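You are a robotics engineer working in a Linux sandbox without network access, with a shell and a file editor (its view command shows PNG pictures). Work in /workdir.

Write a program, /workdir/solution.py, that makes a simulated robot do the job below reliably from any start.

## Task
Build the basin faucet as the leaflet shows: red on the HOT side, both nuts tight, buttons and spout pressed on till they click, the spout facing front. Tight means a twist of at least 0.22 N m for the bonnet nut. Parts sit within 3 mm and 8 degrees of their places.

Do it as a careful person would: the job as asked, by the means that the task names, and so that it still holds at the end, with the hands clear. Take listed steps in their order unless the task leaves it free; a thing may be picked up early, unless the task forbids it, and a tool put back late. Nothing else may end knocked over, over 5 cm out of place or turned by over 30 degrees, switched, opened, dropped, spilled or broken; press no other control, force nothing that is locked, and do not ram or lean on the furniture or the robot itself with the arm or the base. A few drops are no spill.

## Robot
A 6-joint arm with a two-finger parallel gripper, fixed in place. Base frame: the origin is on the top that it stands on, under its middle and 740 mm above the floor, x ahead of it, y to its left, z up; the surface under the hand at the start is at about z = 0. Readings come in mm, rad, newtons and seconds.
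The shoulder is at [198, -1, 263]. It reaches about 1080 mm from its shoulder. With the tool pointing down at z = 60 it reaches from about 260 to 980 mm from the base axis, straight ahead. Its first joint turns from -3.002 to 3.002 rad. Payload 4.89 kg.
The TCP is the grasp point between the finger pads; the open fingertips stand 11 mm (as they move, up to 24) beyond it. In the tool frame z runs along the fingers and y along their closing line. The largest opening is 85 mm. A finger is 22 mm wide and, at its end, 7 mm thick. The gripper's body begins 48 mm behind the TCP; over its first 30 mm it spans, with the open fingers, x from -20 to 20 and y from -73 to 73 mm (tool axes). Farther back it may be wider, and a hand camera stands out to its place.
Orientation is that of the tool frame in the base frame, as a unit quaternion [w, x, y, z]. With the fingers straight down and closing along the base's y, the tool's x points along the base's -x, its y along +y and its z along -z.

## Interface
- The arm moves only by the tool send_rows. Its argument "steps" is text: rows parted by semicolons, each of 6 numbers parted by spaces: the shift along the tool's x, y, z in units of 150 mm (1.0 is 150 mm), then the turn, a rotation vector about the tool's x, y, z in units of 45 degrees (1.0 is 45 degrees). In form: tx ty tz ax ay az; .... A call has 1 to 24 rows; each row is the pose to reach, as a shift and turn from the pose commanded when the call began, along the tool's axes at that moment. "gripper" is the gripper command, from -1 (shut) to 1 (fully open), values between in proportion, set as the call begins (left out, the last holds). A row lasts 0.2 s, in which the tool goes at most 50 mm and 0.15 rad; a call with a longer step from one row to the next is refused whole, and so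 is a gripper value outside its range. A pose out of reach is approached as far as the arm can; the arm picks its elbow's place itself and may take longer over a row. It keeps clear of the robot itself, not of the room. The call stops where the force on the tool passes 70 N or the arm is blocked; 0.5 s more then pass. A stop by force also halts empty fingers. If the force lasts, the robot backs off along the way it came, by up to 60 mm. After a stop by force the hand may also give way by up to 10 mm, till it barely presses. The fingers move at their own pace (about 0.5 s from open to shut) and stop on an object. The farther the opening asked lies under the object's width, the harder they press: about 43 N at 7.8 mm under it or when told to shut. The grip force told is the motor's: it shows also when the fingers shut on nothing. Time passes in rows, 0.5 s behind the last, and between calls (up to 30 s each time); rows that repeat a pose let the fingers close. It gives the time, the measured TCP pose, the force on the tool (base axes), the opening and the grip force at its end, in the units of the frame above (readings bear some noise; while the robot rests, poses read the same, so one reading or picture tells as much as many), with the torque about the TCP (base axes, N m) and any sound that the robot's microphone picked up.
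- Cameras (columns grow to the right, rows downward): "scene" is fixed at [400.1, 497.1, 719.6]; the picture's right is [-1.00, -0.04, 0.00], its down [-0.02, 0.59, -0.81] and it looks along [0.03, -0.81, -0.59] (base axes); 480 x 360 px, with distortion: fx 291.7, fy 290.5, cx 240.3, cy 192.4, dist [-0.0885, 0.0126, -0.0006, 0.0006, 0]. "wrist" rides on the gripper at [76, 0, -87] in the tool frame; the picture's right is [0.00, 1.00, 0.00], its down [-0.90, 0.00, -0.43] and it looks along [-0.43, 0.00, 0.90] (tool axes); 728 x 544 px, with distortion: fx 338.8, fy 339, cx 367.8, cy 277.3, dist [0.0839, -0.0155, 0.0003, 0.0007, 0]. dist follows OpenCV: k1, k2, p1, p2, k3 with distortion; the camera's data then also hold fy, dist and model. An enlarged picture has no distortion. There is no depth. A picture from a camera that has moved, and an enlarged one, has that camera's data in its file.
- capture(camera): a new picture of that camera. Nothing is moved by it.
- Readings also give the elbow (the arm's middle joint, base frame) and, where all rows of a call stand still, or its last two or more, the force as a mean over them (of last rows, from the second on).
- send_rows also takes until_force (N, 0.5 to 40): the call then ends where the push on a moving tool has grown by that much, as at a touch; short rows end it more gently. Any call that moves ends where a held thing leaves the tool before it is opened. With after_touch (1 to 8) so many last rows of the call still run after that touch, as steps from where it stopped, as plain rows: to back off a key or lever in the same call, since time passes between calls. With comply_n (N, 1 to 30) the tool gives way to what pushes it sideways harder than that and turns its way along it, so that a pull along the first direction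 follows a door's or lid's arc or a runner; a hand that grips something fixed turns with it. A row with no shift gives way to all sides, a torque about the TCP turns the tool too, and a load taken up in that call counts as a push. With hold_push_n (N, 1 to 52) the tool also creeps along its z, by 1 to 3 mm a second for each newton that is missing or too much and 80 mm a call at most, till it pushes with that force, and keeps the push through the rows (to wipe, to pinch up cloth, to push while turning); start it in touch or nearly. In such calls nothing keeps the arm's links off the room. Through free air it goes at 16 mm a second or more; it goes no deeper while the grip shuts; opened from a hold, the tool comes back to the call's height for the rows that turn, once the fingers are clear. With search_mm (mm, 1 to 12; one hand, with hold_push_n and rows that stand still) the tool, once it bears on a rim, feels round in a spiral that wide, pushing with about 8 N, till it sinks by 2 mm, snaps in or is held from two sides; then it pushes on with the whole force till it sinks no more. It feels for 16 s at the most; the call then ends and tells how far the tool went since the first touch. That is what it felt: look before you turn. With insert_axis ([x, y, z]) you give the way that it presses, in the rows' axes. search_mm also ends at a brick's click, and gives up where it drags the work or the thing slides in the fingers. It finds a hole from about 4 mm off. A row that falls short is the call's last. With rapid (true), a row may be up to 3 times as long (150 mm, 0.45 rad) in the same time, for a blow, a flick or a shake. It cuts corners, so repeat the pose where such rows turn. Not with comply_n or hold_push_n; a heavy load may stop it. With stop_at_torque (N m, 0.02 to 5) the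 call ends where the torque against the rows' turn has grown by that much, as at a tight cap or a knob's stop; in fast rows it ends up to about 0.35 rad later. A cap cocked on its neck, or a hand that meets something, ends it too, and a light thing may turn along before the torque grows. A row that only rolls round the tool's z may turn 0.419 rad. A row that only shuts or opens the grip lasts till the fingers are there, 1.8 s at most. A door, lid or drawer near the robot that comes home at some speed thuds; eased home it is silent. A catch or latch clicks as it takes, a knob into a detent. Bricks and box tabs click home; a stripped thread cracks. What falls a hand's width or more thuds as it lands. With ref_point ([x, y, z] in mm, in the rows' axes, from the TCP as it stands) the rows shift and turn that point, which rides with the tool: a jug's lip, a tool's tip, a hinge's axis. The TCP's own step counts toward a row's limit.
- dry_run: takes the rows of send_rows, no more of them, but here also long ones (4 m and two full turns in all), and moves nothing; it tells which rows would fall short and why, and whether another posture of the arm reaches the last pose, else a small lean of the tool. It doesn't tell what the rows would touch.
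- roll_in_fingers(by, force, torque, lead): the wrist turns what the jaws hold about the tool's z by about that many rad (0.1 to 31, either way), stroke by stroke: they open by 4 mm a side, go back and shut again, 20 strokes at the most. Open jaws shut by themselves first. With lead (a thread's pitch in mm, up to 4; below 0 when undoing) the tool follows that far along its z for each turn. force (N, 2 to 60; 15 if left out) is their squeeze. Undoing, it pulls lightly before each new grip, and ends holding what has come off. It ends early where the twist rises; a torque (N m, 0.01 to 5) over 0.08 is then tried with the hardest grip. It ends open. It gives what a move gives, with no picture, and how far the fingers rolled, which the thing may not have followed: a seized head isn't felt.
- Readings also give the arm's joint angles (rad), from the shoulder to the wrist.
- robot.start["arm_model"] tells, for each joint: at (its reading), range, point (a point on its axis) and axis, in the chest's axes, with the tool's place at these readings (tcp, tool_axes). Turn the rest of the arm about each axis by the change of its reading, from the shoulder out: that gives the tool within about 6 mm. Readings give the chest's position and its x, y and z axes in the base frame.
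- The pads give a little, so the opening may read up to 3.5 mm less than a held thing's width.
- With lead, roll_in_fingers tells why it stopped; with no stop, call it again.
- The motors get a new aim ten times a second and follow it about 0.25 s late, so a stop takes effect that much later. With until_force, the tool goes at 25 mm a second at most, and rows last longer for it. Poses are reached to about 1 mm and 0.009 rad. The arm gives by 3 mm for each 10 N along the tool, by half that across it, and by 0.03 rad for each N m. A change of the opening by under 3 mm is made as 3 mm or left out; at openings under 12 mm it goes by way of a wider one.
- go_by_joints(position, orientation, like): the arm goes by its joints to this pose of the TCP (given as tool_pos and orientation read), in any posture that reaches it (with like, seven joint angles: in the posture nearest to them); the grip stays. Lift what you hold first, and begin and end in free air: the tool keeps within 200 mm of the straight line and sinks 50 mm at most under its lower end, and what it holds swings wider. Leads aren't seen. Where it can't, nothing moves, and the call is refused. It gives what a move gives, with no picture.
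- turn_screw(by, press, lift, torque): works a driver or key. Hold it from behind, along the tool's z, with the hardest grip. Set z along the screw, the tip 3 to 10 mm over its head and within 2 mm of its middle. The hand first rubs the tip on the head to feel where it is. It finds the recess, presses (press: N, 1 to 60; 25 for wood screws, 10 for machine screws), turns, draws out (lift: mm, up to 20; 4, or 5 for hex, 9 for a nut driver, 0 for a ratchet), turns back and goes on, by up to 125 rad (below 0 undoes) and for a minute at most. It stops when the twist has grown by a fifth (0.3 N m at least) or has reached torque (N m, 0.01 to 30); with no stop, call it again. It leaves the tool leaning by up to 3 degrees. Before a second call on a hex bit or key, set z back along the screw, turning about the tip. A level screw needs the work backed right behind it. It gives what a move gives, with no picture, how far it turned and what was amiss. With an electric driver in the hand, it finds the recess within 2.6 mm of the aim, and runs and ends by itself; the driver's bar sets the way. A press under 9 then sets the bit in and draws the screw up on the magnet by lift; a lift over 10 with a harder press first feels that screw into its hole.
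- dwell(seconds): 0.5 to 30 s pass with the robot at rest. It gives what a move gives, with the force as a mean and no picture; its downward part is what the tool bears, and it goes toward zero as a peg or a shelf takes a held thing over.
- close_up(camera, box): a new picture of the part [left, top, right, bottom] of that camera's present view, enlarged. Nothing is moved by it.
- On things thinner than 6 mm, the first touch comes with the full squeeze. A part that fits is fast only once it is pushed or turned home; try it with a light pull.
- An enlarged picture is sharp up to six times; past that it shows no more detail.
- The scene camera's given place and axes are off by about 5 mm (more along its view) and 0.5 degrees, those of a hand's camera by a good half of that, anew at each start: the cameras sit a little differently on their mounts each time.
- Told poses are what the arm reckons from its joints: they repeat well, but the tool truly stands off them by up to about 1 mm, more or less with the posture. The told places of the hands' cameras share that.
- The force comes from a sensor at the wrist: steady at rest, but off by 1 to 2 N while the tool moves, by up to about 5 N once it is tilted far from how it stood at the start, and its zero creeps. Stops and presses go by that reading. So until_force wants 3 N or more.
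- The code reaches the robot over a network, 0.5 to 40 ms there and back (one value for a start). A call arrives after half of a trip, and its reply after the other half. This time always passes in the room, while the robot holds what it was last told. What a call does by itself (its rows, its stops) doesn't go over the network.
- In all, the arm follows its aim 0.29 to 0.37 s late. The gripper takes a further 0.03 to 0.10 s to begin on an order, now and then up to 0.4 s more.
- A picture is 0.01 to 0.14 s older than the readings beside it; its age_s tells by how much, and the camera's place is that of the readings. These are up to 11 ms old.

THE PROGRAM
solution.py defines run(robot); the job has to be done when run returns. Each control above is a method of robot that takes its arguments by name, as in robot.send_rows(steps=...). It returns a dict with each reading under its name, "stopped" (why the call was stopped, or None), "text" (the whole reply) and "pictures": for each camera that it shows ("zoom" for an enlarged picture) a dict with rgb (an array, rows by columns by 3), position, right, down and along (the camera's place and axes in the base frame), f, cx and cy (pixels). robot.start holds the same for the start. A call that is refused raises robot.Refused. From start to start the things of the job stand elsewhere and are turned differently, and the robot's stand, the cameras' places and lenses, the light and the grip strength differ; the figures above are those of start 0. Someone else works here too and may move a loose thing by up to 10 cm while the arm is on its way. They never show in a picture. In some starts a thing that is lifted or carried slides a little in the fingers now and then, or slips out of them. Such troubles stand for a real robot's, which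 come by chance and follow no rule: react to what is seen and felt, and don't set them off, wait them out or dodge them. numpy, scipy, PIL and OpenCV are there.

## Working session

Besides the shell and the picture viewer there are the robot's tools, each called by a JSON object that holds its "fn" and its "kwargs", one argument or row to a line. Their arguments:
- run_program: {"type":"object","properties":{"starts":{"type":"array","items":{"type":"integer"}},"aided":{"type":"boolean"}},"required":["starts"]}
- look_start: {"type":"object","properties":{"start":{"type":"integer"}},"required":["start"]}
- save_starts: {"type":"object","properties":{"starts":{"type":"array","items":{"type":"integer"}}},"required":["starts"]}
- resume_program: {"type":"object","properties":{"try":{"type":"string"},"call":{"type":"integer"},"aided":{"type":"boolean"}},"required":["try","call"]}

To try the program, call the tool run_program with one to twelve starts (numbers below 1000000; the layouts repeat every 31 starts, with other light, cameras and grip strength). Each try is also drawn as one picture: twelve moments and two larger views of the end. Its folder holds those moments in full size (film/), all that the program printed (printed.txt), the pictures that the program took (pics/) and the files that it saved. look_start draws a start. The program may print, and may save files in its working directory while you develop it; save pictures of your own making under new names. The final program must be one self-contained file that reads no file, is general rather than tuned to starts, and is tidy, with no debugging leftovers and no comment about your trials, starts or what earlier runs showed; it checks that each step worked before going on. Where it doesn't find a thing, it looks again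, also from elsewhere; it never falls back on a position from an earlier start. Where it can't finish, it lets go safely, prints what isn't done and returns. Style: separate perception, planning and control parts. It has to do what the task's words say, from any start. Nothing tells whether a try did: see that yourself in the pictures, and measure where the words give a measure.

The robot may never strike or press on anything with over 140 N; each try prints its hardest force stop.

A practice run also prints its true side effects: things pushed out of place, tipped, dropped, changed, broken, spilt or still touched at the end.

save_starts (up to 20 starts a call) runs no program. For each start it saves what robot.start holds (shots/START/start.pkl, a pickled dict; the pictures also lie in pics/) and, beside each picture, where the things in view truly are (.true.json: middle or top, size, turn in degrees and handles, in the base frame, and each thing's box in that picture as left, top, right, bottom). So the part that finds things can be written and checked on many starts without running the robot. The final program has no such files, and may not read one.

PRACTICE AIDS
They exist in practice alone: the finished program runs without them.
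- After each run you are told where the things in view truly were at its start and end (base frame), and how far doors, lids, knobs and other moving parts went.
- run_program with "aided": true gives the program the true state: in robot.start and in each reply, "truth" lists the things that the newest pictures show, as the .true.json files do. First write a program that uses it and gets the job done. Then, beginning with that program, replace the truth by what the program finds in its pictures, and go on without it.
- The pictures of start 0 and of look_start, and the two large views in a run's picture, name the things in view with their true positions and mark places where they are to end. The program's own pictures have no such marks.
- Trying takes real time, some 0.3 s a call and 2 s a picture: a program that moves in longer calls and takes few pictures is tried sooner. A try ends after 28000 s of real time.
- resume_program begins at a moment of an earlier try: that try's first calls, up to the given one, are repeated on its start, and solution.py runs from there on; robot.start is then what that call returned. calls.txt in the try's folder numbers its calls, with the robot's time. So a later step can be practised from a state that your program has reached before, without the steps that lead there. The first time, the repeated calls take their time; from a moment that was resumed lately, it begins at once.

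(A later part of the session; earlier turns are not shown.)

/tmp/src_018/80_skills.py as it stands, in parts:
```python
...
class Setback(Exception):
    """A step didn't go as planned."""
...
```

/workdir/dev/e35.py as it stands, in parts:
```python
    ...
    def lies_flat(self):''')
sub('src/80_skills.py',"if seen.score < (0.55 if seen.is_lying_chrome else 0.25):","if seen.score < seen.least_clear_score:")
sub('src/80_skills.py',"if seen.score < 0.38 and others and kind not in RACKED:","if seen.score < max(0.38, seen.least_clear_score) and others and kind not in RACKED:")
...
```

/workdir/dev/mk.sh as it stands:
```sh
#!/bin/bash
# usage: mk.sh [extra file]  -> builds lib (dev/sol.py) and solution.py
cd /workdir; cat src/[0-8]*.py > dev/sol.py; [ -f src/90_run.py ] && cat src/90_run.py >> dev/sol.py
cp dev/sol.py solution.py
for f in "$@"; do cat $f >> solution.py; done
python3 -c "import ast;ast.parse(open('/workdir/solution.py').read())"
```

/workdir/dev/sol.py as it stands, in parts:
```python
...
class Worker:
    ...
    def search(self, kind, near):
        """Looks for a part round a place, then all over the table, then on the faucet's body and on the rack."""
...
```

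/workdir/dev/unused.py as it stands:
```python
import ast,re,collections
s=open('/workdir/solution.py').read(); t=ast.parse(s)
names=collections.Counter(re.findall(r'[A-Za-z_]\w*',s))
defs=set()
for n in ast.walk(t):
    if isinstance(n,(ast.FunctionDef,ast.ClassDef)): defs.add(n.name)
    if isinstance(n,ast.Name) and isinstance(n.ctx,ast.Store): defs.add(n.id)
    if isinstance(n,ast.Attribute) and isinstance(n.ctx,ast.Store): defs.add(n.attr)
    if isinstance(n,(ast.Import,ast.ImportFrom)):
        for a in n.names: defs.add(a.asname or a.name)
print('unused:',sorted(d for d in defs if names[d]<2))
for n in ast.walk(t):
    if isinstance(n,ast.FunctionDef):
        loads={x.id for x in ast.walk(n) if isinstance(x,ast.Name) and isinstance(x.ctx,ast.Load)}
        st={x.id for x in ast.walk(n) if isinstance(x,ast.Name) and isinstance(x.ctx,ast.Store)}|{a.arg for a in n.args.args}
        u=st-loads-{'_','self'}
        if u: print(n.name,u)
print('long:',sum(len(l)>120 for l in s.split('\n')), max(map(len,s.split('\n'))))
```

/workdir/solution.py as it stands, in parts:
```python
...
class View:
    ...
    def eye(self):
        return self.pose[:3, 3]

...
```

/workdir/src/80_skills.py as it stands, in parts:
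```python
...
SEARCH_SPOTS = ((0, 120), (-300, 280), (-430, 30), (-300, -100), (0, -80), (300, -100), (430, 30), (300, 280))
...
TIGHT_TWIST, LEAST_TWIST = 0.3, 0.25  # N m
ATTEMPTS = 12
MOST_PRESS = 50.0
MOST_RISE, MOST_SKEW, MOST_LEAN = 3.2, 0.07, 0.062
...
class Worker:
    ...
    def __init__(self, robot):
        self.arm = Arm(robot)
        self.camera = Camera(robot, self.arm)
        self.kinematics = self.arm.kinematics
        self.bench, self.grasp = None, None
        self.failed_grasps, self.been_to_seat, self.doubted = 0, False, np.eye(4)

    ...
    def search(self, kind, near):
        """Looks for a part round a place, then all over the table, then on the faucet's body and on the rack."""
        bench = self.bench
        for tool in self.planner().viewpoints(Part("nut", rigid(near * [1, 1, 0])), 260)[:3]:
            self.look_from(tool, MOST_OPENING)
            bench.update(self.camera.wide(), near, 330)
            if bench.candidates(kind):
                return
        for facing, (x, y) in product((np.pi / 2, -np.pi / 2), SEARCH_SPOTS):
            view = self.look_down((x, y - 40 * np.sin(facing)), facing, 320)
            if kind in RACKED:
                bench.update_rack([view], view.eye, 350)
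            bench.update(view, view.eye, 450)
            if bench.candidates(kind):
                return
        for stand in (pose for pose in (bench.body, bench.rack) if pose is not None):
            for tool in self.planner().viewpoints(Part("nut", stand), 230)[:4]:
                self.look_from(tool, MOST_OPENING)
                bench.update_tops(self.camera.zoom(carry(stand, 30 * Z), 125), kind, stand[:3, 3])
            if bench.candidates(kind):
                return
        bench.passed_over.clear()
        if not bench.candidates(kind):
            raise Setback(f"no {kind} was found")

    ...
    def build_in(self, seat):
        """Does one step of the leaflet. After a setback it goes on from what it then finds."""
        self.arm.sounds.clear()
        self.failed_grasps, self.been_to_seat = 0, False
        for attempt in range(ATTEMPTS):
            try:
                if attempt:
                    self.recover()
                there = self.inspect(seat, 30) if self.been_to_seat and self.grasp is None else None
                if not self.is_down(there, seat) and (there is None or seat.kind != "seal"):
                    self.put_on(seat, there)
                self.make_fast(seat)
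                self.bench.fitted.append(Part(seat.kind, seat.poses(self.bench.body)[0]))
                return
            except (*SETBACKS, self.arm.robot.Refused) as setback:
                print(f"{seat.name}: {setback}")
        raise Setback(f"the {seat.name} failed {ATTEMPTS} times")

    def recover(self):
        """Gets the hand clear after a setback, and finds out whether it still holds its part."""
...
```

```bash
cd /workdir; sed -n 272,330p runs/069_start162/trace.txt | cut -c1-170 | grep -v "part_on_axis\|bench\|truth"; echo; sed -n 260,345p runs/069_start165/trace.txt | cut -c1-170 | grep -v "part_on_axis\|bench\|truth\|pinpoint"
```

```text
[296 575s] pinpoint  -> seal@[ -91.3 -173.5    1.5] lean0.0 q1.00 
[297 576s]    send 2  [ -91.8 -173.4   60.2] j6 -0.471 F [-0.6, -0.7, -0.1] Mz 0.02 w 43.3 g 0.2 
[298 578s]    send 8 {'until_force': 6} [ -91.7 -173.6   28. ] j6 -0.471 F [-0.5, -0.1, 0.1] Mz 0.0 w 43.3 g 0.1 
[299 580s]    send 1 {'gripper': -0.32} [ -91.7 -173.6   27.9] j6 -0.471 F [-0.3, 0.0, 0.3] Mz 0.0 w 29.2 g 0.1 
[300 580s]    send 1 {'gripper': -0.46} [ -91.7 -173.6   27.9] j6 -0.471 F [-0.7, 0.2, 0.4] Mz 0.0 w 23.8 g 1.2 
[301 582s]    send 1 {'gripper': -0.32} [ -91.7 -173.6   27.9] j6 -0.471 F [-0.5, 0.1, 0.1] Mz 0.0 w 29.2 g 0.1 
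[302 584s]    send 1 {'gripper': -0.48} [ -91.7 -173.7   27.8] j6 -0.471 F [-0.1, -0.1, 0.0] Mz 0.0 w 25.4 g 3.0 
[303 585s]    send 1 {'gripper': -0.32} [ -91.6 -173.8   27.3] j6 -0.471 F [-0.4, 0.1, 0.3] Mz 0.0 w 29.2 g 0.0 
[304 586s]    send 1 {'gripper': -0.5} [ -91.6 -173.8   27.4] j6 -0.471 F [-0.1, 0.0, 1.3] Mz 0.0 w 21.4 g 2.0 
[305 587s]    send 1 {'gripper': -0.32} [ -91.6 -173.9   27.4] j6 -0.471 F [-0.2, -0.1, 0.3] Mz 0.01 w 28.9 g 0.1 
[306 588s]    send 1 {'gripper': -0.48} [ -91.6 -173.8   27.5] j6 -0.471 F [-0.7, -0.3, -0.2] Mz 0.01 w 22.2 g 1.5 
[306 588s] pinch <<run_path>.Arm object at 0x7fa2598bef90> 22.80 -> 22.20 
[307 588s] fit_in_hand  -> seal@[ -91.2 -173.     1.5] lean0.0 q0.75 
[307 588s] fit_slipped  -> seal@[ -93.4 -173.9   -1.7] lean0.7 q0.78 
[307 588s] check_load 3.50 -> True 
[310 593s] fit_in_hand  -> seal@[  1.3  -6.3 144.5] lean0.1 q0.56 
[310 593s] fit_slipped  -> seal@[ -3.1  -5.6 138.2] lean1.5 q0.82 
[310 593s] check_load  -> False 
[311 595s]    send 2  [ -1.   -6.3 192.9] j6 -0.309 F [-0.7, -0.3, -0.9] Mz 0.01 w 22.2 g 2.0 
[313 601s]    send 2  [ -38.8 -239.9   62.1] j6 -0.365 F [-0.6, -0.3, -0.1] Mz 0.03 w 22.2 g 1.7 
[313 601s] bring spout seal -> Placing(c10.0 o43 seat0 [ -40. -240.   -0.]) (1.5s)
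[314 604s]    send 14 {'until_force': 4} [ -38.9 -240.    24.1] j6 -0.365 F [-0.6, -0.8, 2.0] Mz 0.01 w 22.2 g 1.8 stopped in row 12: touch
[315 605s]    send 1 {'gripper': 0.01} [ -38.9 -240.    24. ] j6 -0.365 F [-0.8, -0.8, 0.7] Mz 0.01 w 43.3 g 0.1 
[316 606s]    send 2  [ -38.6 -239.9   50.6] j6 -0.365 F [-0.5, -0.3, -0.2] Mz 0.01 w 43.3 g 0.1 
[316 606s] set_down Placing(c10.0 o43 seat0 [ -40. -240.   -0.]) -> None 
[319 608s] pinpoint  -> seal@[ -38.3 -239.6    0.3] lean0.0 q0.98 
[323 618s] fit_freely  -> seal@[ -37.9 -239.6    1.5] lean0.0 q0.99 
[323 618s] grasps seal@[ -37.9 -239.6    1.5] lean0.0 q0.76 spout seal -> [Grasp(c1.0 o43 w25 fit1 tilt0 [ 0.    0.   26.36]), Grasp(c1.0 o43 w25 fit1 tilt0 [ 0.   -0.   
[326 621s] pinpoint  -> seal@[ -37.8 -239.7    1.5] lean0.0 q0.98 
[327 622s]    send 2  [ -38.  -239.5   60.4] j6 -1.676 F [-1.0, -0.2, 0.4] Mz 0.01 w 43.3 g 0.0 
[328 625s]    send 8 {'until_force': 6} [ -38.6 -239.6   28.1] j6 -1.676 F [-0.3, 0.2, 0.3] Mz 0.02 w 43.3 g 0.0 
[329 626s]    send 1 {'gripper': -0.32} [ -38.6 -239.6   28. ] j6 -1.676 F [-0.1, 0.2, 0.4] Mz 0.01 w 29.2 g 0.0 
[330 627s]    send 1 {'gripper': -0.46} [ -38.6 -239.6   28.2] j6 -1.676 F [-0.3, 0.0, 1.1] Mz 0.02 w 21.4 g 2.7 
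[331 628s]    send 1 {'gripper': -0.32} [ -38.6 -239.6   28.1] j6 -1.676 F [-0.1, 0.1, 0.5] Mz 0.02 w 29.2 g 0.0 
[332 629s]    send 1 {'gripper': -0.44} [ -38.6 -239.6   28.1] j6 -1.676 F [-0.2, -0.1, 0.7] Mz 0.01 w 25.0 g 1.2 
[333 630s]    send 1 {'gripper': -0.32} [ -38.6 -239.6   28.1] j6 -1.676 F [-0.4, -0.1, 0.5] Mz 0.02 w 28.9 g 0.1 
[334 631s]    send 1 {'gripper': -0.47} [ -38.6 -239.6   28.1] j6 -1.676 F [-0.3, 0.0, 0.5] Mz 0.01 w 23.0 g 0.8 
[334 631s] pinch <<run_path>.Arm object at 0x7fa2598bef90> 22.80 -> 23.00 
[335 631s] fit_in_hand  -> seal@[ -38.1 -239.2    1.5] lean0.0 q0.69 
[335 631s] fit_slipped  -> seal@[ -38.7 -241.4   -1.5] lean0.7 q0.74 
[335 631s] check_load 3.50 -> True 
[338 637s] fit_in_hand  -> seal@[ -0.4  -6.4 145.1] lean0.3 q0.70 
[338 637s] fit_slipped  -> seal@[ -1.6  -8.7 141.7] lean1.1 q0.80 
[338 637s] check_load  -> True 
[339 639s]    send 2  [ -0.5  -6.5 171.6] j6 -1.878 F [-0.1, 0.1, -0.7] Mz 0.0 w 23.0 g 1.2 
[339 639s] bring spout seal -> Placing(c0.3 o43 seat1 [ 0. -6. 67.]) 
[340 644s]    send 21 {'until_force': 12} [-0.1 -6.2 93.4] j6 -1.88 F [-1.7, 0.0, 1.6] Mz 0.01 w 25.4 g 6.9 
[341 645s]    send 1 {'gripper': 0.01} [-0.1 -6.2 93.3] j6 -1.88 F [-0.1, -0.2, 0.9] Mz 0.01 w 43.7 g 0.1 

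[276 556s] inspect spout seal 30 -> None (1.7s)
[278 558s] search seal [ 550.04 -253.38  133.5 ] -> None (1.9s)
[285 573s] fit_freely  -> seal@[-35.   73.3   0.7] lean0.0 q0.79 
[285 573s] grasps seal@[-35.   73.3   0.7] lean0.0 q0.73 spout seal -> [Grasp(c1.7 o43 w25 fit1 tilt0 [ 0.   -0.   26.36]), Grasp(c1.7 o43 w25 fit1 tilt0 [ 0.    0.   26.
[290 586s]    send 2  [-35.3  73.2  59.2] j6 -2.087 F [-0.2, -0.3, 0.5] Mz 0.03 w 43.2 g 0.1 
[291 589s]    send 8 {'until_force': 6} [-35.7  72.3  27.1] j6 -2.086 F [-0.2, -0.6, 0.3] Mz 0.03 w 43.2 g 0.1 
[292 590s]    send 1 {'gripper': -0.32} [-35.7  72.3  27.1] j6 -2.086 F [-0.2, -0.3, 0.5] Mz 0.03 w 29.2 g 0.1 
[293 591s]    send 1 {'gripper': -0.46} [-35.4  73.1  27.2] j6 -2.087 F [0.1, -0.4, 0.3] Mz 0.03 w 23.2 g 2.4 
[293 591s] pinch <<run_path>.Arm object at 0x7f19ea2bef90> 22.80 -> 23.20 
[294 591s] fit_in_hand  -> seal@[-34.8  73.6   0.7] lean0.0 q0.77 
[294 591s] fit_slipped  -> seal@[-35.6  71.7  -2.1] lean1.3 q0.82 
[294 591s] check_load 3.50 -> True 
[297 596s] fit_in_hand  -> seal@[ -0.   -6.3 144.9] lean0.0 q0.00 
[297 596s] fit_slipped  -> seal@[ -1.4  -0.6 132.7] lean7.1 q0.02 
[297 596s] SETBACK the seal slipped out of the fingers
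[306 610s] inspect spout seal 30 -> None (1.6s)
[308 612s] search seal [ 549.74 -253.58  133.5 ] -> None (1.8s)
[315 626s] fit_freely  -> seal@[-35.1  73.6   1.3] lean0.0 q0.82 
[315 626s] grasps seal@[-35.1  73.6   1.3] lean0.0 q0.73 spout seal -> [Grasp(c1.4 o43 w25 fit1 tilt0 [ 0.   -0.   26.36]), Grasp(c1.4 o43 w25 fit1 tilt0 [ 0.    0.   26.
[320 640s]    send 2  [-35.2  73.4  59.5] j6 -2.094 F [0.1, -0.2, 0.5] Mz 0.04 w 43.2 g 0.1 
[321 642s]    send 8 {'until_force': 6} [-34.8  73.9  27. ] j6 -2.096 F [0.2, -0.5, 0.6] Mz 0.02 w 43.2 g 0.0 
[322 644s]    send 1 {'gripper': -0.32} [-34.8  73.9  27. ] j6 -2.096 F [0.2, -0.4, 0.5] Mz 0.03 w 29.2 g 0.0 
[323 644s]    send 1 {'gripper': -0.46} [-34.8  73.9  27. ] j6 -2.096 F [-0.8, 0.3, 3.8] Mz 0.03 w 22.8 g 2.2 
[323 644s] pinch <<run_path>.Arm object at 0x7f19ea2bef90> 22.80 -> 22.80 
[324 644s] fit_in_hand  -> seal@[-35.1  73.9   1.3] lean0.0 q0.72 
[324 644s] fit_slipped  -> seal@[-35.5  71.6  -2.1] lean1.2 q0.79 
[324 644s] check_load 3.50 -> True 
[327 649s] fit_in_hand  -> seal@[  0.1  -8.4 144.5] lean0.0 q0.28 
[327 649s] fit_slipped  -> seal@[  0.   -8.2 138.3] lean1.9 q0.93 
[327 649s] check_load  -> False 
[328 651s]    send 2  [  0.7  -6.3 192.8] j6 -2.037 F [-0.1, -0.2, -0.6] Mz 0.01 w 22.8 g 2.9 
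[329 656s]    send 18  [  39.9 -198.9   61.7] j6 -1.993 F [0.0, -0.2, 0.5] Mz 0.04 w 22.3 g 0.1 heard: thud
[330 657s]    send 2  [  39.9 -199.    61.9] j6 -1.993 F [-0.1, -0.2, 0.6] Mz 0.04 w 22.3 g 0.1 
[330 657s] bring spout seal -> Placing(c10.0 o43 seat0 [  40. -200.    0.]) (1.6s)
[331 659s]    send 14 {'until_force': 4} [  40.  -199.2   32.8] j6 -1.993 F [-0.2, 0.0, -0.4] Mz 0.03 w 22.3 g 0.0 stopped in row 9: touch
[332 660s]    send 1 {'gripper': 0.01} [  39.9 -199.1   33.1] j6 -1.993 F [-0.3, -0.2, 0.1] Mz 0.03 w 43.2 g 0.1 
[333 661s]    send 2  [  39.7 -200.    59.8] j6 -1.991 F [-0.2, -0.1, -0.1] Mz 0.01 w 43.2 g 0.1 
[333 661s] set_down Placing(c10.0 o43 seat0 [  40. -200.    0.]) -> None 
[340 670s] fit_freely  -> seal@[  42.  -186.5    0.9] lean0.0 q0.97 
[340 670s] grasps seal@[  42.  -186.5    0.9] lean0.0 q0.69 spout seal -> [Grasp(c1.2 o43 w25 fit1 tilt0 [ 0.   -0.   26.36]), Grasp(c1.2 o43 w25 fit1 tilt0 [ 0.    0.   
[344 675s]    send 2  [  41.9 -186.6   60.3] j6 0.318 F [-0.2, 0.1, 0.6] Mz 0.03 w 43.2 g 0.1 
[345 678s]    send 8 {'until_force': 6} [  41.9 -186.7   26.8] j6 0.318 F [0.1, 0.1, 0.2] Mz 0.05 w 43.2 g 0.1 
[346 679s]    send 1 {'gripper': -0.32} [  41.9 -186.7   26.8] j6 0.318 F [0.0, -0.2, 0.1] Mz 0.05 w 29.2 g 0.2 
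[347 680s]    send 1 {'gripper': -0.46} [  41.9 -186.7   26.8] j6 0.318 F [0.0, -0.1, 0.6] Mz 0.04 w 21.6 g 3.4 
[348 681s]    send 1 {'gripper': -0.32} [  41.8 -186.8   26.8] j6 0.323 F [-0.1, 0.2, 0.2] Mz 0.04 w 29.2 g 0.1 
[349 682s]    send 1 {'gripper': -0.44} [  41.8 -186.8   26.8] j6 0.323 F [0.2, 0.0, 0.3] Mz 0.03 w 23.7 g 1.4 
[350 683s]    send 1 {'gripper': -0.32} [  41.9 -186.8   26.8] j6 0.318 F [0.0, -0.1, 0.3] Mz 0.03 w 28.8 g 0.1 
[351 684s]    send 1 {'gripper': -0.46} [  41.8 -186.7   26.9] j6 0.323 F [0.2, -0.6, 0.7] Mz 0.03 w 23.2 g 0.9 
[351 684s] pinch <<run_path>.Arm object at 0x7f19ea2bef90> 22.80 -> 23.20 
```

```bash
cd /workdir; cat src/70_arm.py; grep -n "seal" src/10_shapes.py src/55_planning.py; for d in runs/06[015]_start*; do echo "$d: $(tr '\n' '|' < $d/printed.txt | cut -c1-250)"; done
```

```text
# =====================================================================================================================
# Control: the arm, the gripper and the hand camera
# =====================================================================================================================

AIM_STEP, AIM_TURN = 1.0, 0.009
GIVE = np.array([0.15, 0.15, 0.3])  # mm for each N, along the tool's axes
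USUAL_TABLE_COLOUR = np.array([-0.13, -0.26, 4.9])


class Arm:
    """Moves the tool and keeps the latest readings. Rows count from the commanded pose, which the arm follows in
    steps of a millimetre and half a degree, so that pose is tracked beside the measured one."""

    def __init__(self, robot):
        self.robot = robot
        self.kinematics = Kinematics(robot.start)
        self.offset, self.sounds = np.zeros(3), []
        self.note(robot.start)
        self.aim = self.pose

    def note(self, reply):
        w, x, y, z = reply["orientation"]
        self.pose = rigid(reply["tool_pos"] + self.offset, Rotation.from_quat([x, y, z, w]).as_rotvec())
        self.opening, self.stopped = reply["width"], reply["stopped"]
        self.force, self.moment = np.array(reply["wrist_force"]), np.array(reply["moment"])
        self.listen(reply)

    def listen(self, reply):
        """Notes the sounds. The pop of a part that is pulled off cancels its click."""
        heard = [line for line in reply["text"].splitlines() if line.startswith("heard")]
        self.sounds = [] if any("pop" in line for line in heard) else self.sounds + heard

    def heard(self, *words):
        return any(word in sound for word in words for sound in self.sounds)

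    def adopt_offset(self, offset):
        self.offset, self.pose, self.aim = offset, shifted(self.pose, offset), shifted(self.aim, offset)

    def as_text(self, poses):
        rows, turn = [], np.zeros(3)
        for step in (inverse(self.aim) @ pose for pose in poses):
            turn = min((turn_of(step) + laps * 2 * np.pi * unit(turn_of(step)) for laps in (0, -1, 1)),
                       key=lambda option: np.linalg.norm(option - turn))
            rows.append(" ".join(f"{value:.6f}" for value in (*step[:3, 3] / 150, *turn / (np.pi / 4))))
        return "; ".join(rows)

    def rows(self, poses, opening=None, **options):
        """One call through these poses."""
        if opening is not None:
            options["gripper"] = float(np.clip(2 * opening / MOST_OPENING - 1, -1, 1))
        reply = self.robot.send_rows(steps=self.as_text(poses), **options)
        self.note(reply)
        if "on the row's line" in reply["text"]:
            self.aim = min(paced([self.aim, *poses], 0.2, 0.002), key=lambda pose: separation(pose, self.pose))
        elif self.stopped:
            self.aim = self.pose
        elif "hold_push_n" in options:
            self.aim = self.pose @ rigid(-GIVE * (self.force @ self.pose[:3, :3]))
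        else:
            self.aim = poses[-1]
        if np.linalg.norm(self.force) < 4:
            self.stopped = self.stopped or ("fell short" if separation(self.aim, self.pose) > 8 else None)
            self.correct_aim()

    def correct_aim(self):
        shift, turn = self.pose[:3, 3] - self.aim[:3, 3], turn_of(self.pose @ inverse(self.aim))
        shift -= np.clip(shift, -0.7 * AIM_STEP, 0.7 * AIM_STEP)
        turn -= np.clip(turn, -0.7 * AIM_TURN, 0.7 * AIM_TURN)
        self.aim = rigid(self.aim[:3, 3] + shift, turn) @ shifted(self.aim, -self.aim[:3, 3])

    def follow(self, poses, opening=None, **options):
        """Goes through the poses and comes to rest; tells whether nothing stopped it."""
        poses = [*poses, poses[-1]]
        for first in range(0, len(poses), 24):
            self.rows(poses[first:first + 24], opening, **options)
            if self.stopped:
                return False
        return True

    def line(self, end, step=35.0, **options):
        return self.follow(paced([self.aim, end], step, 0.12), **options)

    def shift(self, by, step=35.0, **options):
        return self.line(shifted(self.aim, by), step, **options)

    def swing(self, point, angle, **options):
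        """Turns the tool clockwise round the vertical through a point."""
        straight = self.aim[2, 2] < -0.9995
        axis = self.aim if straight else frame(X, -Z, point)
        angles = np.linspace(0, angle, 1 + max(1, int(np.ceil(abs(angle) / (0.35 if straight else 0.14)))))[1:]
        return self.follow([axis @ rigid(turn=step * Z) @ inverse(axis) @ self.aim for step in angles], **options)

    def push(self, poses, force, **options):
        """Goes through the poses while pushing straight down."""
        self.rows(poses, hold_push_n=force, insert_axis=[float(share) for share in -self.aim[2, :3]], **options)

    def twist_about(self, point):
        """The torque on the tool about the vertical through a point."""
        return float(self.moment[2] + np.cross(self.pose[:3, 3] - point, self.force)[2] / 1000)

    def grip(self, opening):
        self.rows([self.aim], opening)
        return self.opening

    def pinch(self, opening):
        """Closes on something soft to about this opening, which the fingers only hit from near by."""
        asked = opening
        for _ in range(8):
            self.grip(opening + 6)
            miss = self.grip(asked) - opening
            if abs(miss) < 0.7:
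                break
            asked -= 0.7 * np.clip(miss, -1.5, 1.5)
        return self.opening

    def can_follow(self, poses):
        chosen = np.unique(np.linspace(0, len(poses) - 1, 24).round().astype(int))
        return not self.robot.dry_run(steps=self.as_text([poses[index] for index in chosen])).get("would fall short")


class Camera:
    """Takes pictures with the hand camera, corrected for the way it truly sits on its mount."""

    def __init__(self, robot, arm):
        self.robot, self.arm, self.mount = robot, arm, np.eye(4)
        self.scene, self.lens = (View.of(robot.start["pictures"][name]) for name in ("scene", "wrist"))
        self.scene.learn_table_colour(USUAL_TABLE_COLOUR)
        self.table_colour = self.scene.table_colour
        self.on_tool = inverse(arm.pose) @ self.lens.pose

    def _view(self, reply, name):
        self.arm.listen(reply)
        view = View.of(reply["pictures"][name])
        view.pose = view.pose @ self.mount
        view.learn_table_colour(self.table_colour)
        return view

    def wide(self):
        view = self._view(self.robot.capture(camera="wrist"), "wrist")
        self.table_colour = view.table_colour
        self.mask_fingers(view, 2)
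        return view

    def zoom(self, point, radius):
        """A close view of so many mm round a point."""
        lens = replace(self.lens, pose=self.arm.pose @ self.on_tool)
        size = np.array(lens.rgb.shape[1::-1])
        half = np.minimum(max(1.1 * radius * lens.scale_at(point), 45) * size / size[1], size / 2)
        middle = np.clip(lens.project(point), half, size - half)
        box = [float(edge) for edge in (*(middle - half), *(middle + half))]
        view = self._view(self.robot.close_up(camera="wrist", box=box), "zoom")
        self.mask_fingers(view, 0.5)
        return view

    def mask_fingers(self, view, margin):
        for box in hand_boxes(round(self.arm.opening))[:FINGER_BOXES]:
            view.cover(carry(self.arm.pose, box_corners(box)), margin)


src/10_shapes.py:251:    "seal": Shape(Turned((7.8, 1, "rubber"), (8.8, 0), (11.5, 0), (12.5, 1), (12.5, 8), (11.5, 9), (8.8, 9),
src/10_shapes.py:265:                 "blue button": (90, 180), "nut": (90, 180), "cover": (90, 180), "handle": (), "seal": (90,),
src/55_planning.py:139:    Seat("spout seal", "seal", (*SPIGOT_AT, 50), rest=17),
src/55_planning.py:166:    "seal": (Band((0, 0, 5), 25, 2.8),),
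runs/060_start200: The faucet is built.|
runs/060_start201: The faucet is built.|
runs/060_start202: The faucet is built.|
runs/060_start203: The faucet is built.|
runs/060_start204: cover on the COLD side: the cover is no longer where it was|The faucet is built.|
runs/060_start205: The faucet is built.|
runs/060_start206: The faucet is built.|
runs/060_start207: nut on the COLD side: the nut is no longer where it was|The faucet is built.|
runs/060_start208: The faucet is built.|
runs/060_start209: cover on the HOT side: the cover is no longer where it was|The faucet is built.|
runs/060_start210: cover on the HOT side: the arm stopped on its way (stopped in row 4: the held thing left the tool; the commanded pose is now the measured one)|The faucet is built.|
runs/060_start211: nut on the COLD side: the nut is no longer where it was|The faucet is built.|
runs/061_start212: The faucet is built.|
runs/061_start213: The faucet is built.|
runs/061_start214: cover on the COLD side: the arm stopped on its way (stopped in row 6: the held thing left the tool; the commanded pose is now the measured one)|The faucet is built.|
runs/061_start215: nut on the HOT side: the arm stopped on its way (stopped in row 6: the held thing left the tool; the commanded pose is now the measured one)|spout seal: the seal slipped out of the fingers|spout seal: the seal slipped out of the fingers|The faucet is
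runs/061_start216: nut on the HOT side: the arm stopped on its way (stopped in row 4: the held thing left the tool; the commanded pose is now the measured one)|spout seal: the arm stopped on its way (stopped in row 8: the held thing left the tool; the commanded pose is
runs/061_start217: spout seal: the seal slipped out of the fingers|spout seal: the seal slipped out of the fingers|The faucet is built.|
runs/061_start218: The faucet is built.|
runs/061_start219: red button on the HOT side: the red button is no longer where it was|spout seal: the seal slipped out of the fingers|The faucet is built.|
runs/061_start220: The faucet is built.|
runs/061_start221: nut on the COLD side: the nut is no longer where it was|The faucet is built.|
runs/061_start222: nut on the COLD side: the nut is no longer where it was|The faucet is built.|
runs/061_start223: The faucet is built.|
runs/065_start224: The faucet is built.|
runs/065_start225: spout seal: the seal isn't down on its seat|spout seal: there was no room to take the seal|The faucet is built.|
runs/065_start226: The faucet is built.|
runs/065_start227: cover on the HOT side: the arm stopped on its way (stopped in row 5: the held thing left the tool; the commanded pose is now the measured one)|cover on the COLD side: the arm stopped on its way (stopped in row 14: the held thing left the tool; the co
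runs/065_start228: blue button on the COLD side: the blue button is no longer where it was|blue button on the COLD side: the arm stopped on its way (stopped in row 10: the held thing left the tool; the commanded pose is now the measured one)|blue button on the COLD sid
runs/065_start229: cover on the HOT side: the arm stopped on its way (stopped in row 8: the held thing left the tool; the commanded pose is now the measured one)|cover on the COLD side: the cover is no longer where it was|cover on the COLD side: the arm stopped on its 
runs/065_start230: nut on the COLD side: the nut is no longer where it was|The faucet is built.|
runs/065_start231: cover on the COLD side: the cover is no longer where it was|The faucet is built.|
runs/065_start232: blue button on the COLD side: the blue button is no longer where it was|The faucet is built.|
runs/065_start233: The faucet is built.|
runs/065_start234: red cartridge on the HOT side: the arm stopped on its way (stopped in row 8: the held thing left the tool; the commanded pose is now the measured one)|handle on the COLD side: the handle is no longer where it was|spout seal: the seal slipped out of t
runs/065_start235: The faucet is built.|
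```

```bash
cd /workdir; cat > dev/t40.py <<'E'
import re,glob
rows=[]
for f in sorted(glob.glob('runs/*/trace.txt')):
    L=open(f).read().splitlines()
    for i,l in enumerate(L):
        if ' pinch ' in l and '22.80 ->' in l:
            prev=L[i-1]
            m=re.search(r'\[\s*([-\d.]+)\s+([-\d.]+)\s+([-\d.]+)\] j6.*F \[(.*?)\].* w ([\d.]+) g ([\d.]+)',prev)
            if not m: continue
            n=0
            for k in range(i-1,0,-1):
                if "'gripper'" in L[k]: n+=1
                else: break
            res='?'
            lean=None
            for k in range(i+1,min(i+14,len(L))):
                if lean is None and 'fit_in_hand' in L[k]: lean=re.search(r'lean([\d.]+)',L[k]).group(1)
                if 'SETBACK' in L[k]: res=L[k].split('SETBACK')[1][:40];break
                if 'INJECT' in L[k]: res='inject';break
                if 'check_load  ->' in L[k]: res=L[k].split('->')[1].strip();break
            rows.append((f.split('/')[1],m.group(3),m.group(4),m.group(5),m.group(6),n//2,lean,res))
for r in rows: print(*r)
E
python3 dev/t40.py | awk '{print}' | tail -130 | cut -c1-110
```

```text
035_start115 27.6 0.1, 2.8, -1.0 22.9 1.6 1 0.0 True
035_start94 28.4 0.6, -0.8, 0.5 23.5 0.7 1 0.1 inject
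035_start94 34.3 1.4, -0.6, 0.3 22.9 0.9 1 89.9 ?
035_start94 33.6 1.3, -1.7, -0.2 23.1 1.3 1 89.6 ?
035_start94 27.8 -0.3, -0.6, 0.7 23.1 1.2 1 0.1 True
039_start104 27.1 -0.3, 0.5, 0.2 23.1 1.4 1 0.0 inject
039_start104 27.4 0.7, 0.5, 0.0 22.8 2.6 1 0.0 True
039_start115 27.2 1.1, 0.9, 0.9 23.2 1.0 1 0.1 inject
039_start115 27.7 0.9, 1.6, -0.5 23.5 1.2 1 0.0 True
039_start115 27.6 1.3, 1.2, -0.4 22.9 1.6 1 0.0 True
039_start94 28.2 0.6, -0.8, 0.2 23.1 1.1 1 0.0 inject
039_start94 26.6 -0.4, -1.1, 1.5 23.5 0.7 2 0.0 True
039_start98 27.5 -0.8, 0.3, 2.0 23.1 1.2 1 0.0 inject
044_start140 26.9 0.7, -0.1, -0.2 23.2 1.6 3 0.0 True
044_start141 27.6 0.0, 0.3, 0.2 23.4 1.5 1 0.1 False
044_start141 27.7 0.1, 0.2, 0.6 22.8 1.7 1 0.1 True
044_start142 27.6 0.7, 0.1, -0.2 23.1 1.2 3 0.0 True
044_start143 27.8 -0.4, -0.4, 0.7 22.8 0.8 2 0.0 True
044_start144 27.6 0.3, -0.6, 1.5 23.2 1.4 3 0.0 True
044_start145 26.7 0.0, 0.1, 0.8 23.1 1.8 3 0.0 True
045_start141 28.3 0.2, 0.0, 0.7 23.4 0.5 1 0.1 False
045_start141 28.3 0.1, 0.3, 0.4 22.8 1.9 1 0.0 True
045_start143 27.2 -0.4, -0.5, 1.2 23.2 1.3 3 0.0 True
045_start144 27.9 0.0, -0.2, 1.2 23.5 0.9 2 0.0 True
045_start146 27.3 -0.1, -0.6, 1.2 23.2 1.7 3 0.0 True
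045_start147 29.1 0.4, -0.1, 0.6 22.8 1.4 4 0.1 True
046_start150 27.6 0.2, 0.7, -0.4 23.1 1.3 1 0.0 True
046_start151 27.1 -0.9, 1.2, 0.4 22.7 2.0 1 0.0 True
046_start152 27.4 0.3, -0.3, -0.2 23.1 1.0 1 0.0 True
046_start153 29.3 -0.8, -0.7, 0.7 22.9 0.5 1 0.0  the seal slipped out of the fingers
046_start153 27.1 0.3, -0.6, 0.4 22.9 2.0 1 0.0  the seal slipped out of the fingers
046_start153 33.1 -1.4, 0.6, -0.3 22.9 1.4 1 90.2 ?
046_start153 28.3 0.1, 0.0, 0.8 23.1 1.3 1 0.1 True
046_start154 27.1 0.5, -0.7, 0.4 23.2 2.0 1 0.1 True
046_start155 26.6 -0.8, -0.2, 0.9 23.3 0.5 1 0.0 True
046_start156 30.8 -0.3, -0.5, 1.2 22.7 1.3 1 0.1 True
046_start157 29.4 0.2, 0.5, 0.2 22.8 1.5 1 0.1 True
046_start158 27.3 -0.2, -0.3, 1.6 22.7 1.6 1 0.0 True
046_start159 27.5 0.3, 0.6, 1.0 23.2 1.1 1 0.0 False
046_start159 27.8 -0.1, -0.1, 0.9 23.5 0.8 1 0.1 True
046_start160 27.4 0.1, -0.1, 0.7 23.4 2.0 1 0.0 True
046_start161 30.1 -0.4, -0.3, 1.2 22.8 1.6 1 0.0 True
049_start162 27.9 -1.1, -0.3, 1.1 22.6 0.9 1 0.0 True
049_start163 29.5 0.8, -0.5, 1.7 22.9 1.4 1 0.1 True
049_start164 28.4 -0.2, 0.1, 2.0 22.4 2.3 3 0.0 True
049_start165 30.6 -0.9, 0.0, 1.9 23.2 1.0 1 0.0 True
049_start166 28.4 1.3, 0.5, 0.1 23.1 1.4 1 0.0 True
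049_start167 26.8 0.4, -0.2, 1.6 22.7 1.8 1 0.0 True
049_start169 27.9 1.1, 0.0, 1.6 23.2 1.7 1 4.1 True
049_start170 28.3 0.2, 0.0, 0.7 23.1 2.1 1 0.1 True
049_start171 27.8 0.2, 0.3, 1.2 23.1 1.6 1 0.0 True
049_start172 27.8 0.0, 0.6, 1.2 23.1 0.7 1 0.0 True
049_start173 26.8 -0.2, 0.3, 1.5 23.2 1.1 1 0.0 True
050_start152 29.1 -0.5, 0.1, -0.6 23.1 1.1 1 0.0 False
050_start152 28.5 0.0, 0.1, 0.0 23.1 1.2 2 0.0  the seal slipped out of the fingers
050_start152 27.9 0.1, 0.0, -0.6 23.1 0.8 1 0.0 True
050_start168 26.9 -0.2, 0.6, 3.2 23.0 1.4 1 0.0 True
050_start169 27.3 1.3, 0.2, 1.4 22.8 1.0 1 0.0  the seal slipped out of the fingers
050_start169 27.4 1.6, -0.1, 1.4 22.8 2.3 1 0.1 True
051_start175 25.9 0.3, -0.1, 0.0 23.2 0.8 1 0.0 True
051_start176 28.2 -0.2, -0.1, 1.3 22.8 1.4 1 0.0 True
051_start177 27.4 -0.2, 0.3, -0.3 22.9 0.9 1 0.0 True
051_start178 27.7 -1.7, 1.1, 1.0 23.7 1.0 4 0.0 True
051_start179 27.1 -0.4, -0.6, 0.5 23.1 1.2 1 0.0 True
051_start181 28.7 -0.2, 0.8, 0.1 21.6 3.1 4 0.0 True
051_start182 28.6 0.1, 0.0, 1.1 22.7 1.8 1 0.1 True
051_start183 28.2 -0.6, 0.1, 1.2 23.2 1.6 1 0.0 True
051_start184 27.7 0.4, -0.9, 0.2 22.7 1.7 2 0.0 True
051_start185 26.8 -0.7, -2.2, 0.3 23.2 1.2 1 0.0 True
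051_start186 26.9 -0.5, -0.1, 1.8 22.8 1.5 1 0.0 True
052_start187 28.4 -0.5, 0.2, -0.4 23.5 0.9 2 0.0 True
052_start188 28.8 -0.4, -0.8, 0.7 23.2 1.4 3 0.0 True
052_start189 28.3 0.5, -0.3, 0.2 23.0 1.0 1 0.0 True
052_start190 28.3 1.1, 0.8, 1.3 22.9 1.0 4 0.0 True
052_start191 27.2 -1.1, 0.1, 0.1 22.8 1.6 1 0.0 True
052_start192 28.7 0.3, 0.5, -0.9 23.0 1.9 3 0.0 True
052_start193 26.6 0.1, -0.7, 1.3 22.4 2.4 3 0.0 True
052_start194 29.8 -0.6, -0.8, 0.0 23.2 1.4 1 0.1 True
052_start195 28.9 -0.2, -0.1, 1.0 22.9 2.2 4 0.0 False
052_start195 28.1 0.0, -0.2, 0.3 22.9 1.1 3 0.0 True
052_start196 29.7 1.1, -0.1, 1.6 23.0 1.6 1 0.1 True
052_start197 27.5 1.0, 0.9, 0.8 23.2 1.1 1 0.0 True
052_start198 27.8 0.6, 0.2, 0.3 22.8 1.2 1 0.0 True
059_start150 28.8 0.1, 0.3, 0.5 22.1 2.4 1 0.0 True
059_start151 27.5 -0.5, 0.0, 1.0 22.7 1.7 3 0.0 True
059_start152 27.8 -0.1, 0.0, 1.0 23.1 1.4 3 0.0 True
059_start153 28.5 -0.2, -0.5, 0.6 23.5 1.6 1 0.1 False
059_start153 28.1 -1.0, -0.7, 0.9 23.1 2.0 1 0.0 True
059_start154 26.9 0.8, 0.0, -0.3 23.2 0.1 3 0.0 True
059_start155 26.8 -0.1, 0.3, 1.2 22.9 1.4 3 0.0 True
059_start156 28.7 -0.6, -0.1, 0.5 22.4 2.5 1 0.0 True
059_start157 28.2 0.1, 0.0, 1.3 22.8 1.3 3 0.0 True
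062_start215 29.9 -0.3, -1.0, 1.3 23.2 1.8 1 0.0 True
062_start217 26.2 0.2, 0.1, 0.1 23.1 1.4 1 0.1 True
062_start219 27.1 -0.5, -0.5, 0.8 23.2 1.5 3 0.0 True
068_start234 26.9 -0.2, 0.4, 0.3 23.2 0.8 1 0.0 True
069_start160 28.6 0.0, 0.3, 1.1 23.4 1.3 2 0.0 inject
069_start160 33.7 -0.3, -0.5, 0.6 23.1 0.9 1 0.0 inject
069_start160 28.9 0.1, -0.2, 1.2 22.8 1.2 1 0.1 True
069_start161 29.5 -0.5, -0.3, 1.2 22.4 2.0 1 0.1 inject
069_start161 33.9 -1.7, 0.3, 0.9 23.1 0.8 3 89.9 ?
069_start161 27.5 -0.3, 0.2, 0.7 23.1 1.0 1 0.1 inject
069_start161 27.2 -0.5, 0.0, 0.3 23.4 0.8 3 0.1 True
069_start162 27.1 -0.3, -0.2, 0.9 23.0 1.3 3 0.0 inject
069_start162 27.9 -0.1, 0.4, 1.1 22.6 1.6 2 0.0 inject
069_start162 27.6 -0.3, -0.2, 0.7 23.0 1.7 1 0.1  the seal slipped out of the fingers
069_start162 27.7 -0.2, -0.3, 0.2 22.2 0.7 6 0.0  the seal slipped out of the fingers
069_start162 27.5 -0.7, -0.3, -0.2 22.2 1.5 4 0.0 False
069_start162 28.1 -0.3, 0.0, 0.5 23.0 0.8 3 0.0 True
069_start163 29.9 0.4, -0.6, 1.5 23.5 1.2 2 0.0 inject
069_start163 34.1 0.8, -0.4, 1.3 22.9 1.2 1 90.0 ?
069_start163 28.7 -0.3, -0.6, 1.3 23.2 1.3 1 0.0 inject
069_start163 27.5 -0.1, -0.2, 1.9 23.2 1.6 1 0.0 True
069_start164 27.9 -0.8, 0.3, 0.5 22.8 1.6 3 0.0 inject
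069_start165 34.6 -0.8, -0.7, 1.3 23.2 0.5 3 89.9 ?
069_start165 34.3 -2.2, 0.2, 3.4 22.8 1.3 1 90.2 ?
069_start165 32.4 -0.3, 0.2, 0.6 22.8 1.2 1 0.0 inject
069_start165 33.7 -1.0, -0.6, 1.2 22.8 2.3 1 89.9 ?
069_start165 33.6 0.7, 0.8, -2.5 22.8 1.1 1 89.8 ?
069_start165 32.9 0.0, 1.3, -1.1 23.2 1.7 2 89.7 ?
069_start165 28.2 -0.2, 0.0, 1.3 23.2 1.0 4 0.0  the seal slipped out of the fingers
069_start165 27.6 0.0, -0.4, 0.5 22.8 1.8 1 0.1  the seal slipped out of the fingers
069_start165 27.2 0.1, -0.4, 0.3 23.2 2.4 1 0.0  the seal slipped out of the fingers
069_start165 26.9 0.2, -0.6, 0.7 23.2 0.9 3 0.0 True
069_start166 27.6 0.0, -0.3, 0.0 22.4 2.7 2 0.0 inject
069_start166 77.7 0.6, 0.4, -0.3 22.8 1.7 1 3.1 inject
069_start167 28.1 -0.2, -0.8, 0.7 23.0 1.3 1 0.0 inject
069_start167 31.9 -0.4, 0.2, 0.2 22.7 2.4 1 90.0 ?
069_start167 28.2 -0.1, -0.6, 1.2 23.0 1.3 1 0.1 inject
069_start167 28.4 0.1, -0.5, 1.6 22.7 1.4 1 0.0 True
```

```bash
cd /workdir; head -8 dev/e35.py; cat > dev/e36.py <<'E'
def sub(path, old, new):
    s=open(path).read(); assert s.count(old)==1,(path,old,s.count(old)); open(path,'w').write(s.replace(old,new))
P='src/80_skills.py'
sub(P,"ATTEMPTS = 12\n","ATTEMPTS, MOST_SEARCHES = 12, 12  # for each step of the leaflet\n")
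sub(P,"self.failed_grasps, self.been_to_seat, self.doubted = 0, False, np.eye(4)","self.failed_grasps, self.searches, self.been_to_seat, self.doubted = 0, 0, False, np.eye(4)")
sub(P,"""                return
        for facing, (x, y) in product((np.pi / 2, -np.pi / 2), SEARCH_SPOTS):""","""                return
        self.searches += 1
        for facing, (x, y) in product((np.pi / 2, -np.pi / 2), SEARCH_SPOTS):""")
sub(P,"self.failed_grasps, self.been_to_seat = 0, False\n","self.failed_grasps, self.searches, self.been_to_seat = 0, 0, False\n")
sub(P,"""                print(f"{seat.name}: {setback}")
        raise Setback(f"the {seat.name} failed {ATTEMPTS} times")""","""                print(f"{seat.name}: {setback}")
            if self.searches >= MOST_SEARCHES:
                break
        raise Setback(f"the {seat.name} couldn't be built in")""")
E
python3 dev/e36.py && dev/mk.sh && python3 dev/unused.py; diff dev/clean_065.py solution.py; awk 'length>120' solution.py | wc -l; grep -n "truth\|open(\|pickle\|_p(" solution.py | head; cp solution.py dev/clean_070.py
```

```text
def sub(path, old, new, n=1):
    s=open(path).read(); assert s.count(old)==n,(path,old,s.count(old)); open(path,'w').write(s.replace(old,new))
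sub('src/40_parts.py','''    @property
    def lies_flat(self):''','''    @property
    def is_ring_on_edge(self):
        return self.kind == "seal" and 1.1 < self.lean < 2.0

    @property
unused: []
outline {'eye'}
find {'row'}
long: 0 120
895a896,904
>     def is_ring_on_edge(self):
>         return self.kind == "seal" and 1.1 < self.lean < 2.0
> 
>     @property
>     def least_clear_score(self):
>         """What a close fit has to reach. Mirror images in the faucet's plate come near to chrome and to rubber."""
>         return 0.55 if self.is_lying_chrome else 0.45 if self.kind == "seal" else 0.25
> 
>     @property
1765c1774,1775
<         """A pose with the shut fingertips on top of a part, and a level way from there that leads into the open."""
---
>         """A pose with the shut fingertips on top of a part, and a level way from there that leads into the open. A
>         ring on its edge would only roll to and fro, so it is drawn sideways, which tips it over."""
1775c1785,1786
<         for way, tool in product(sorted(map(level, ANY_SPIN), key=freedom, reverse=True)[:8], tools):
---
>         headings = heading(part.pose[:3, 2]) + np.array([0, np.pi]) if part.is_ring_on_edge else ANY_SPIN
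>         for way, tool in product(sorted(map(level, headings), key=freedom, reverse=True)[:8], tools):
1995c2006
< ATTEMPTS = 12
---
> ATTEMPTS, MOST_SEARCHES = 12, 12  # for each step of the leaflet
2009c2020
<         self.failed_grasps, self.been_to_seat, self.doubted = 0, False, np.eye(4)
---
>         self.failed_grasps, self.searches, self.been_to_seat, self.doubted = 0, 0, False, np.eye(4)
2093a2105
>         self.searches += 1
2134c2146
<             if seen.score < 0.38 and others and kind not in RACKED:
---
>             if seen.score < max(0.38, seen.least_clear_score) and others and kind not in RACKED:
2137c2149
<         if seen.score < (0.55 if seen.is_lying_chrome else 0.25):
---
>         if seen.score < seen.least_clear_score:
2510c2522
<         self.failed_grasps, self.been_to_seat = 0, False
---
>         self.failed_grasps, self.searches, self.been_to_seat = 0, 0, False
2523c2535,2537
<         raise Setback(f"the {seat.name} failed {ATTEMPTS} times")
---
>             if self.searches >= MOST_SEARCHES:
>                 break
>         raise Setback(f"the {seat.name} couldn't be built in")
0
```

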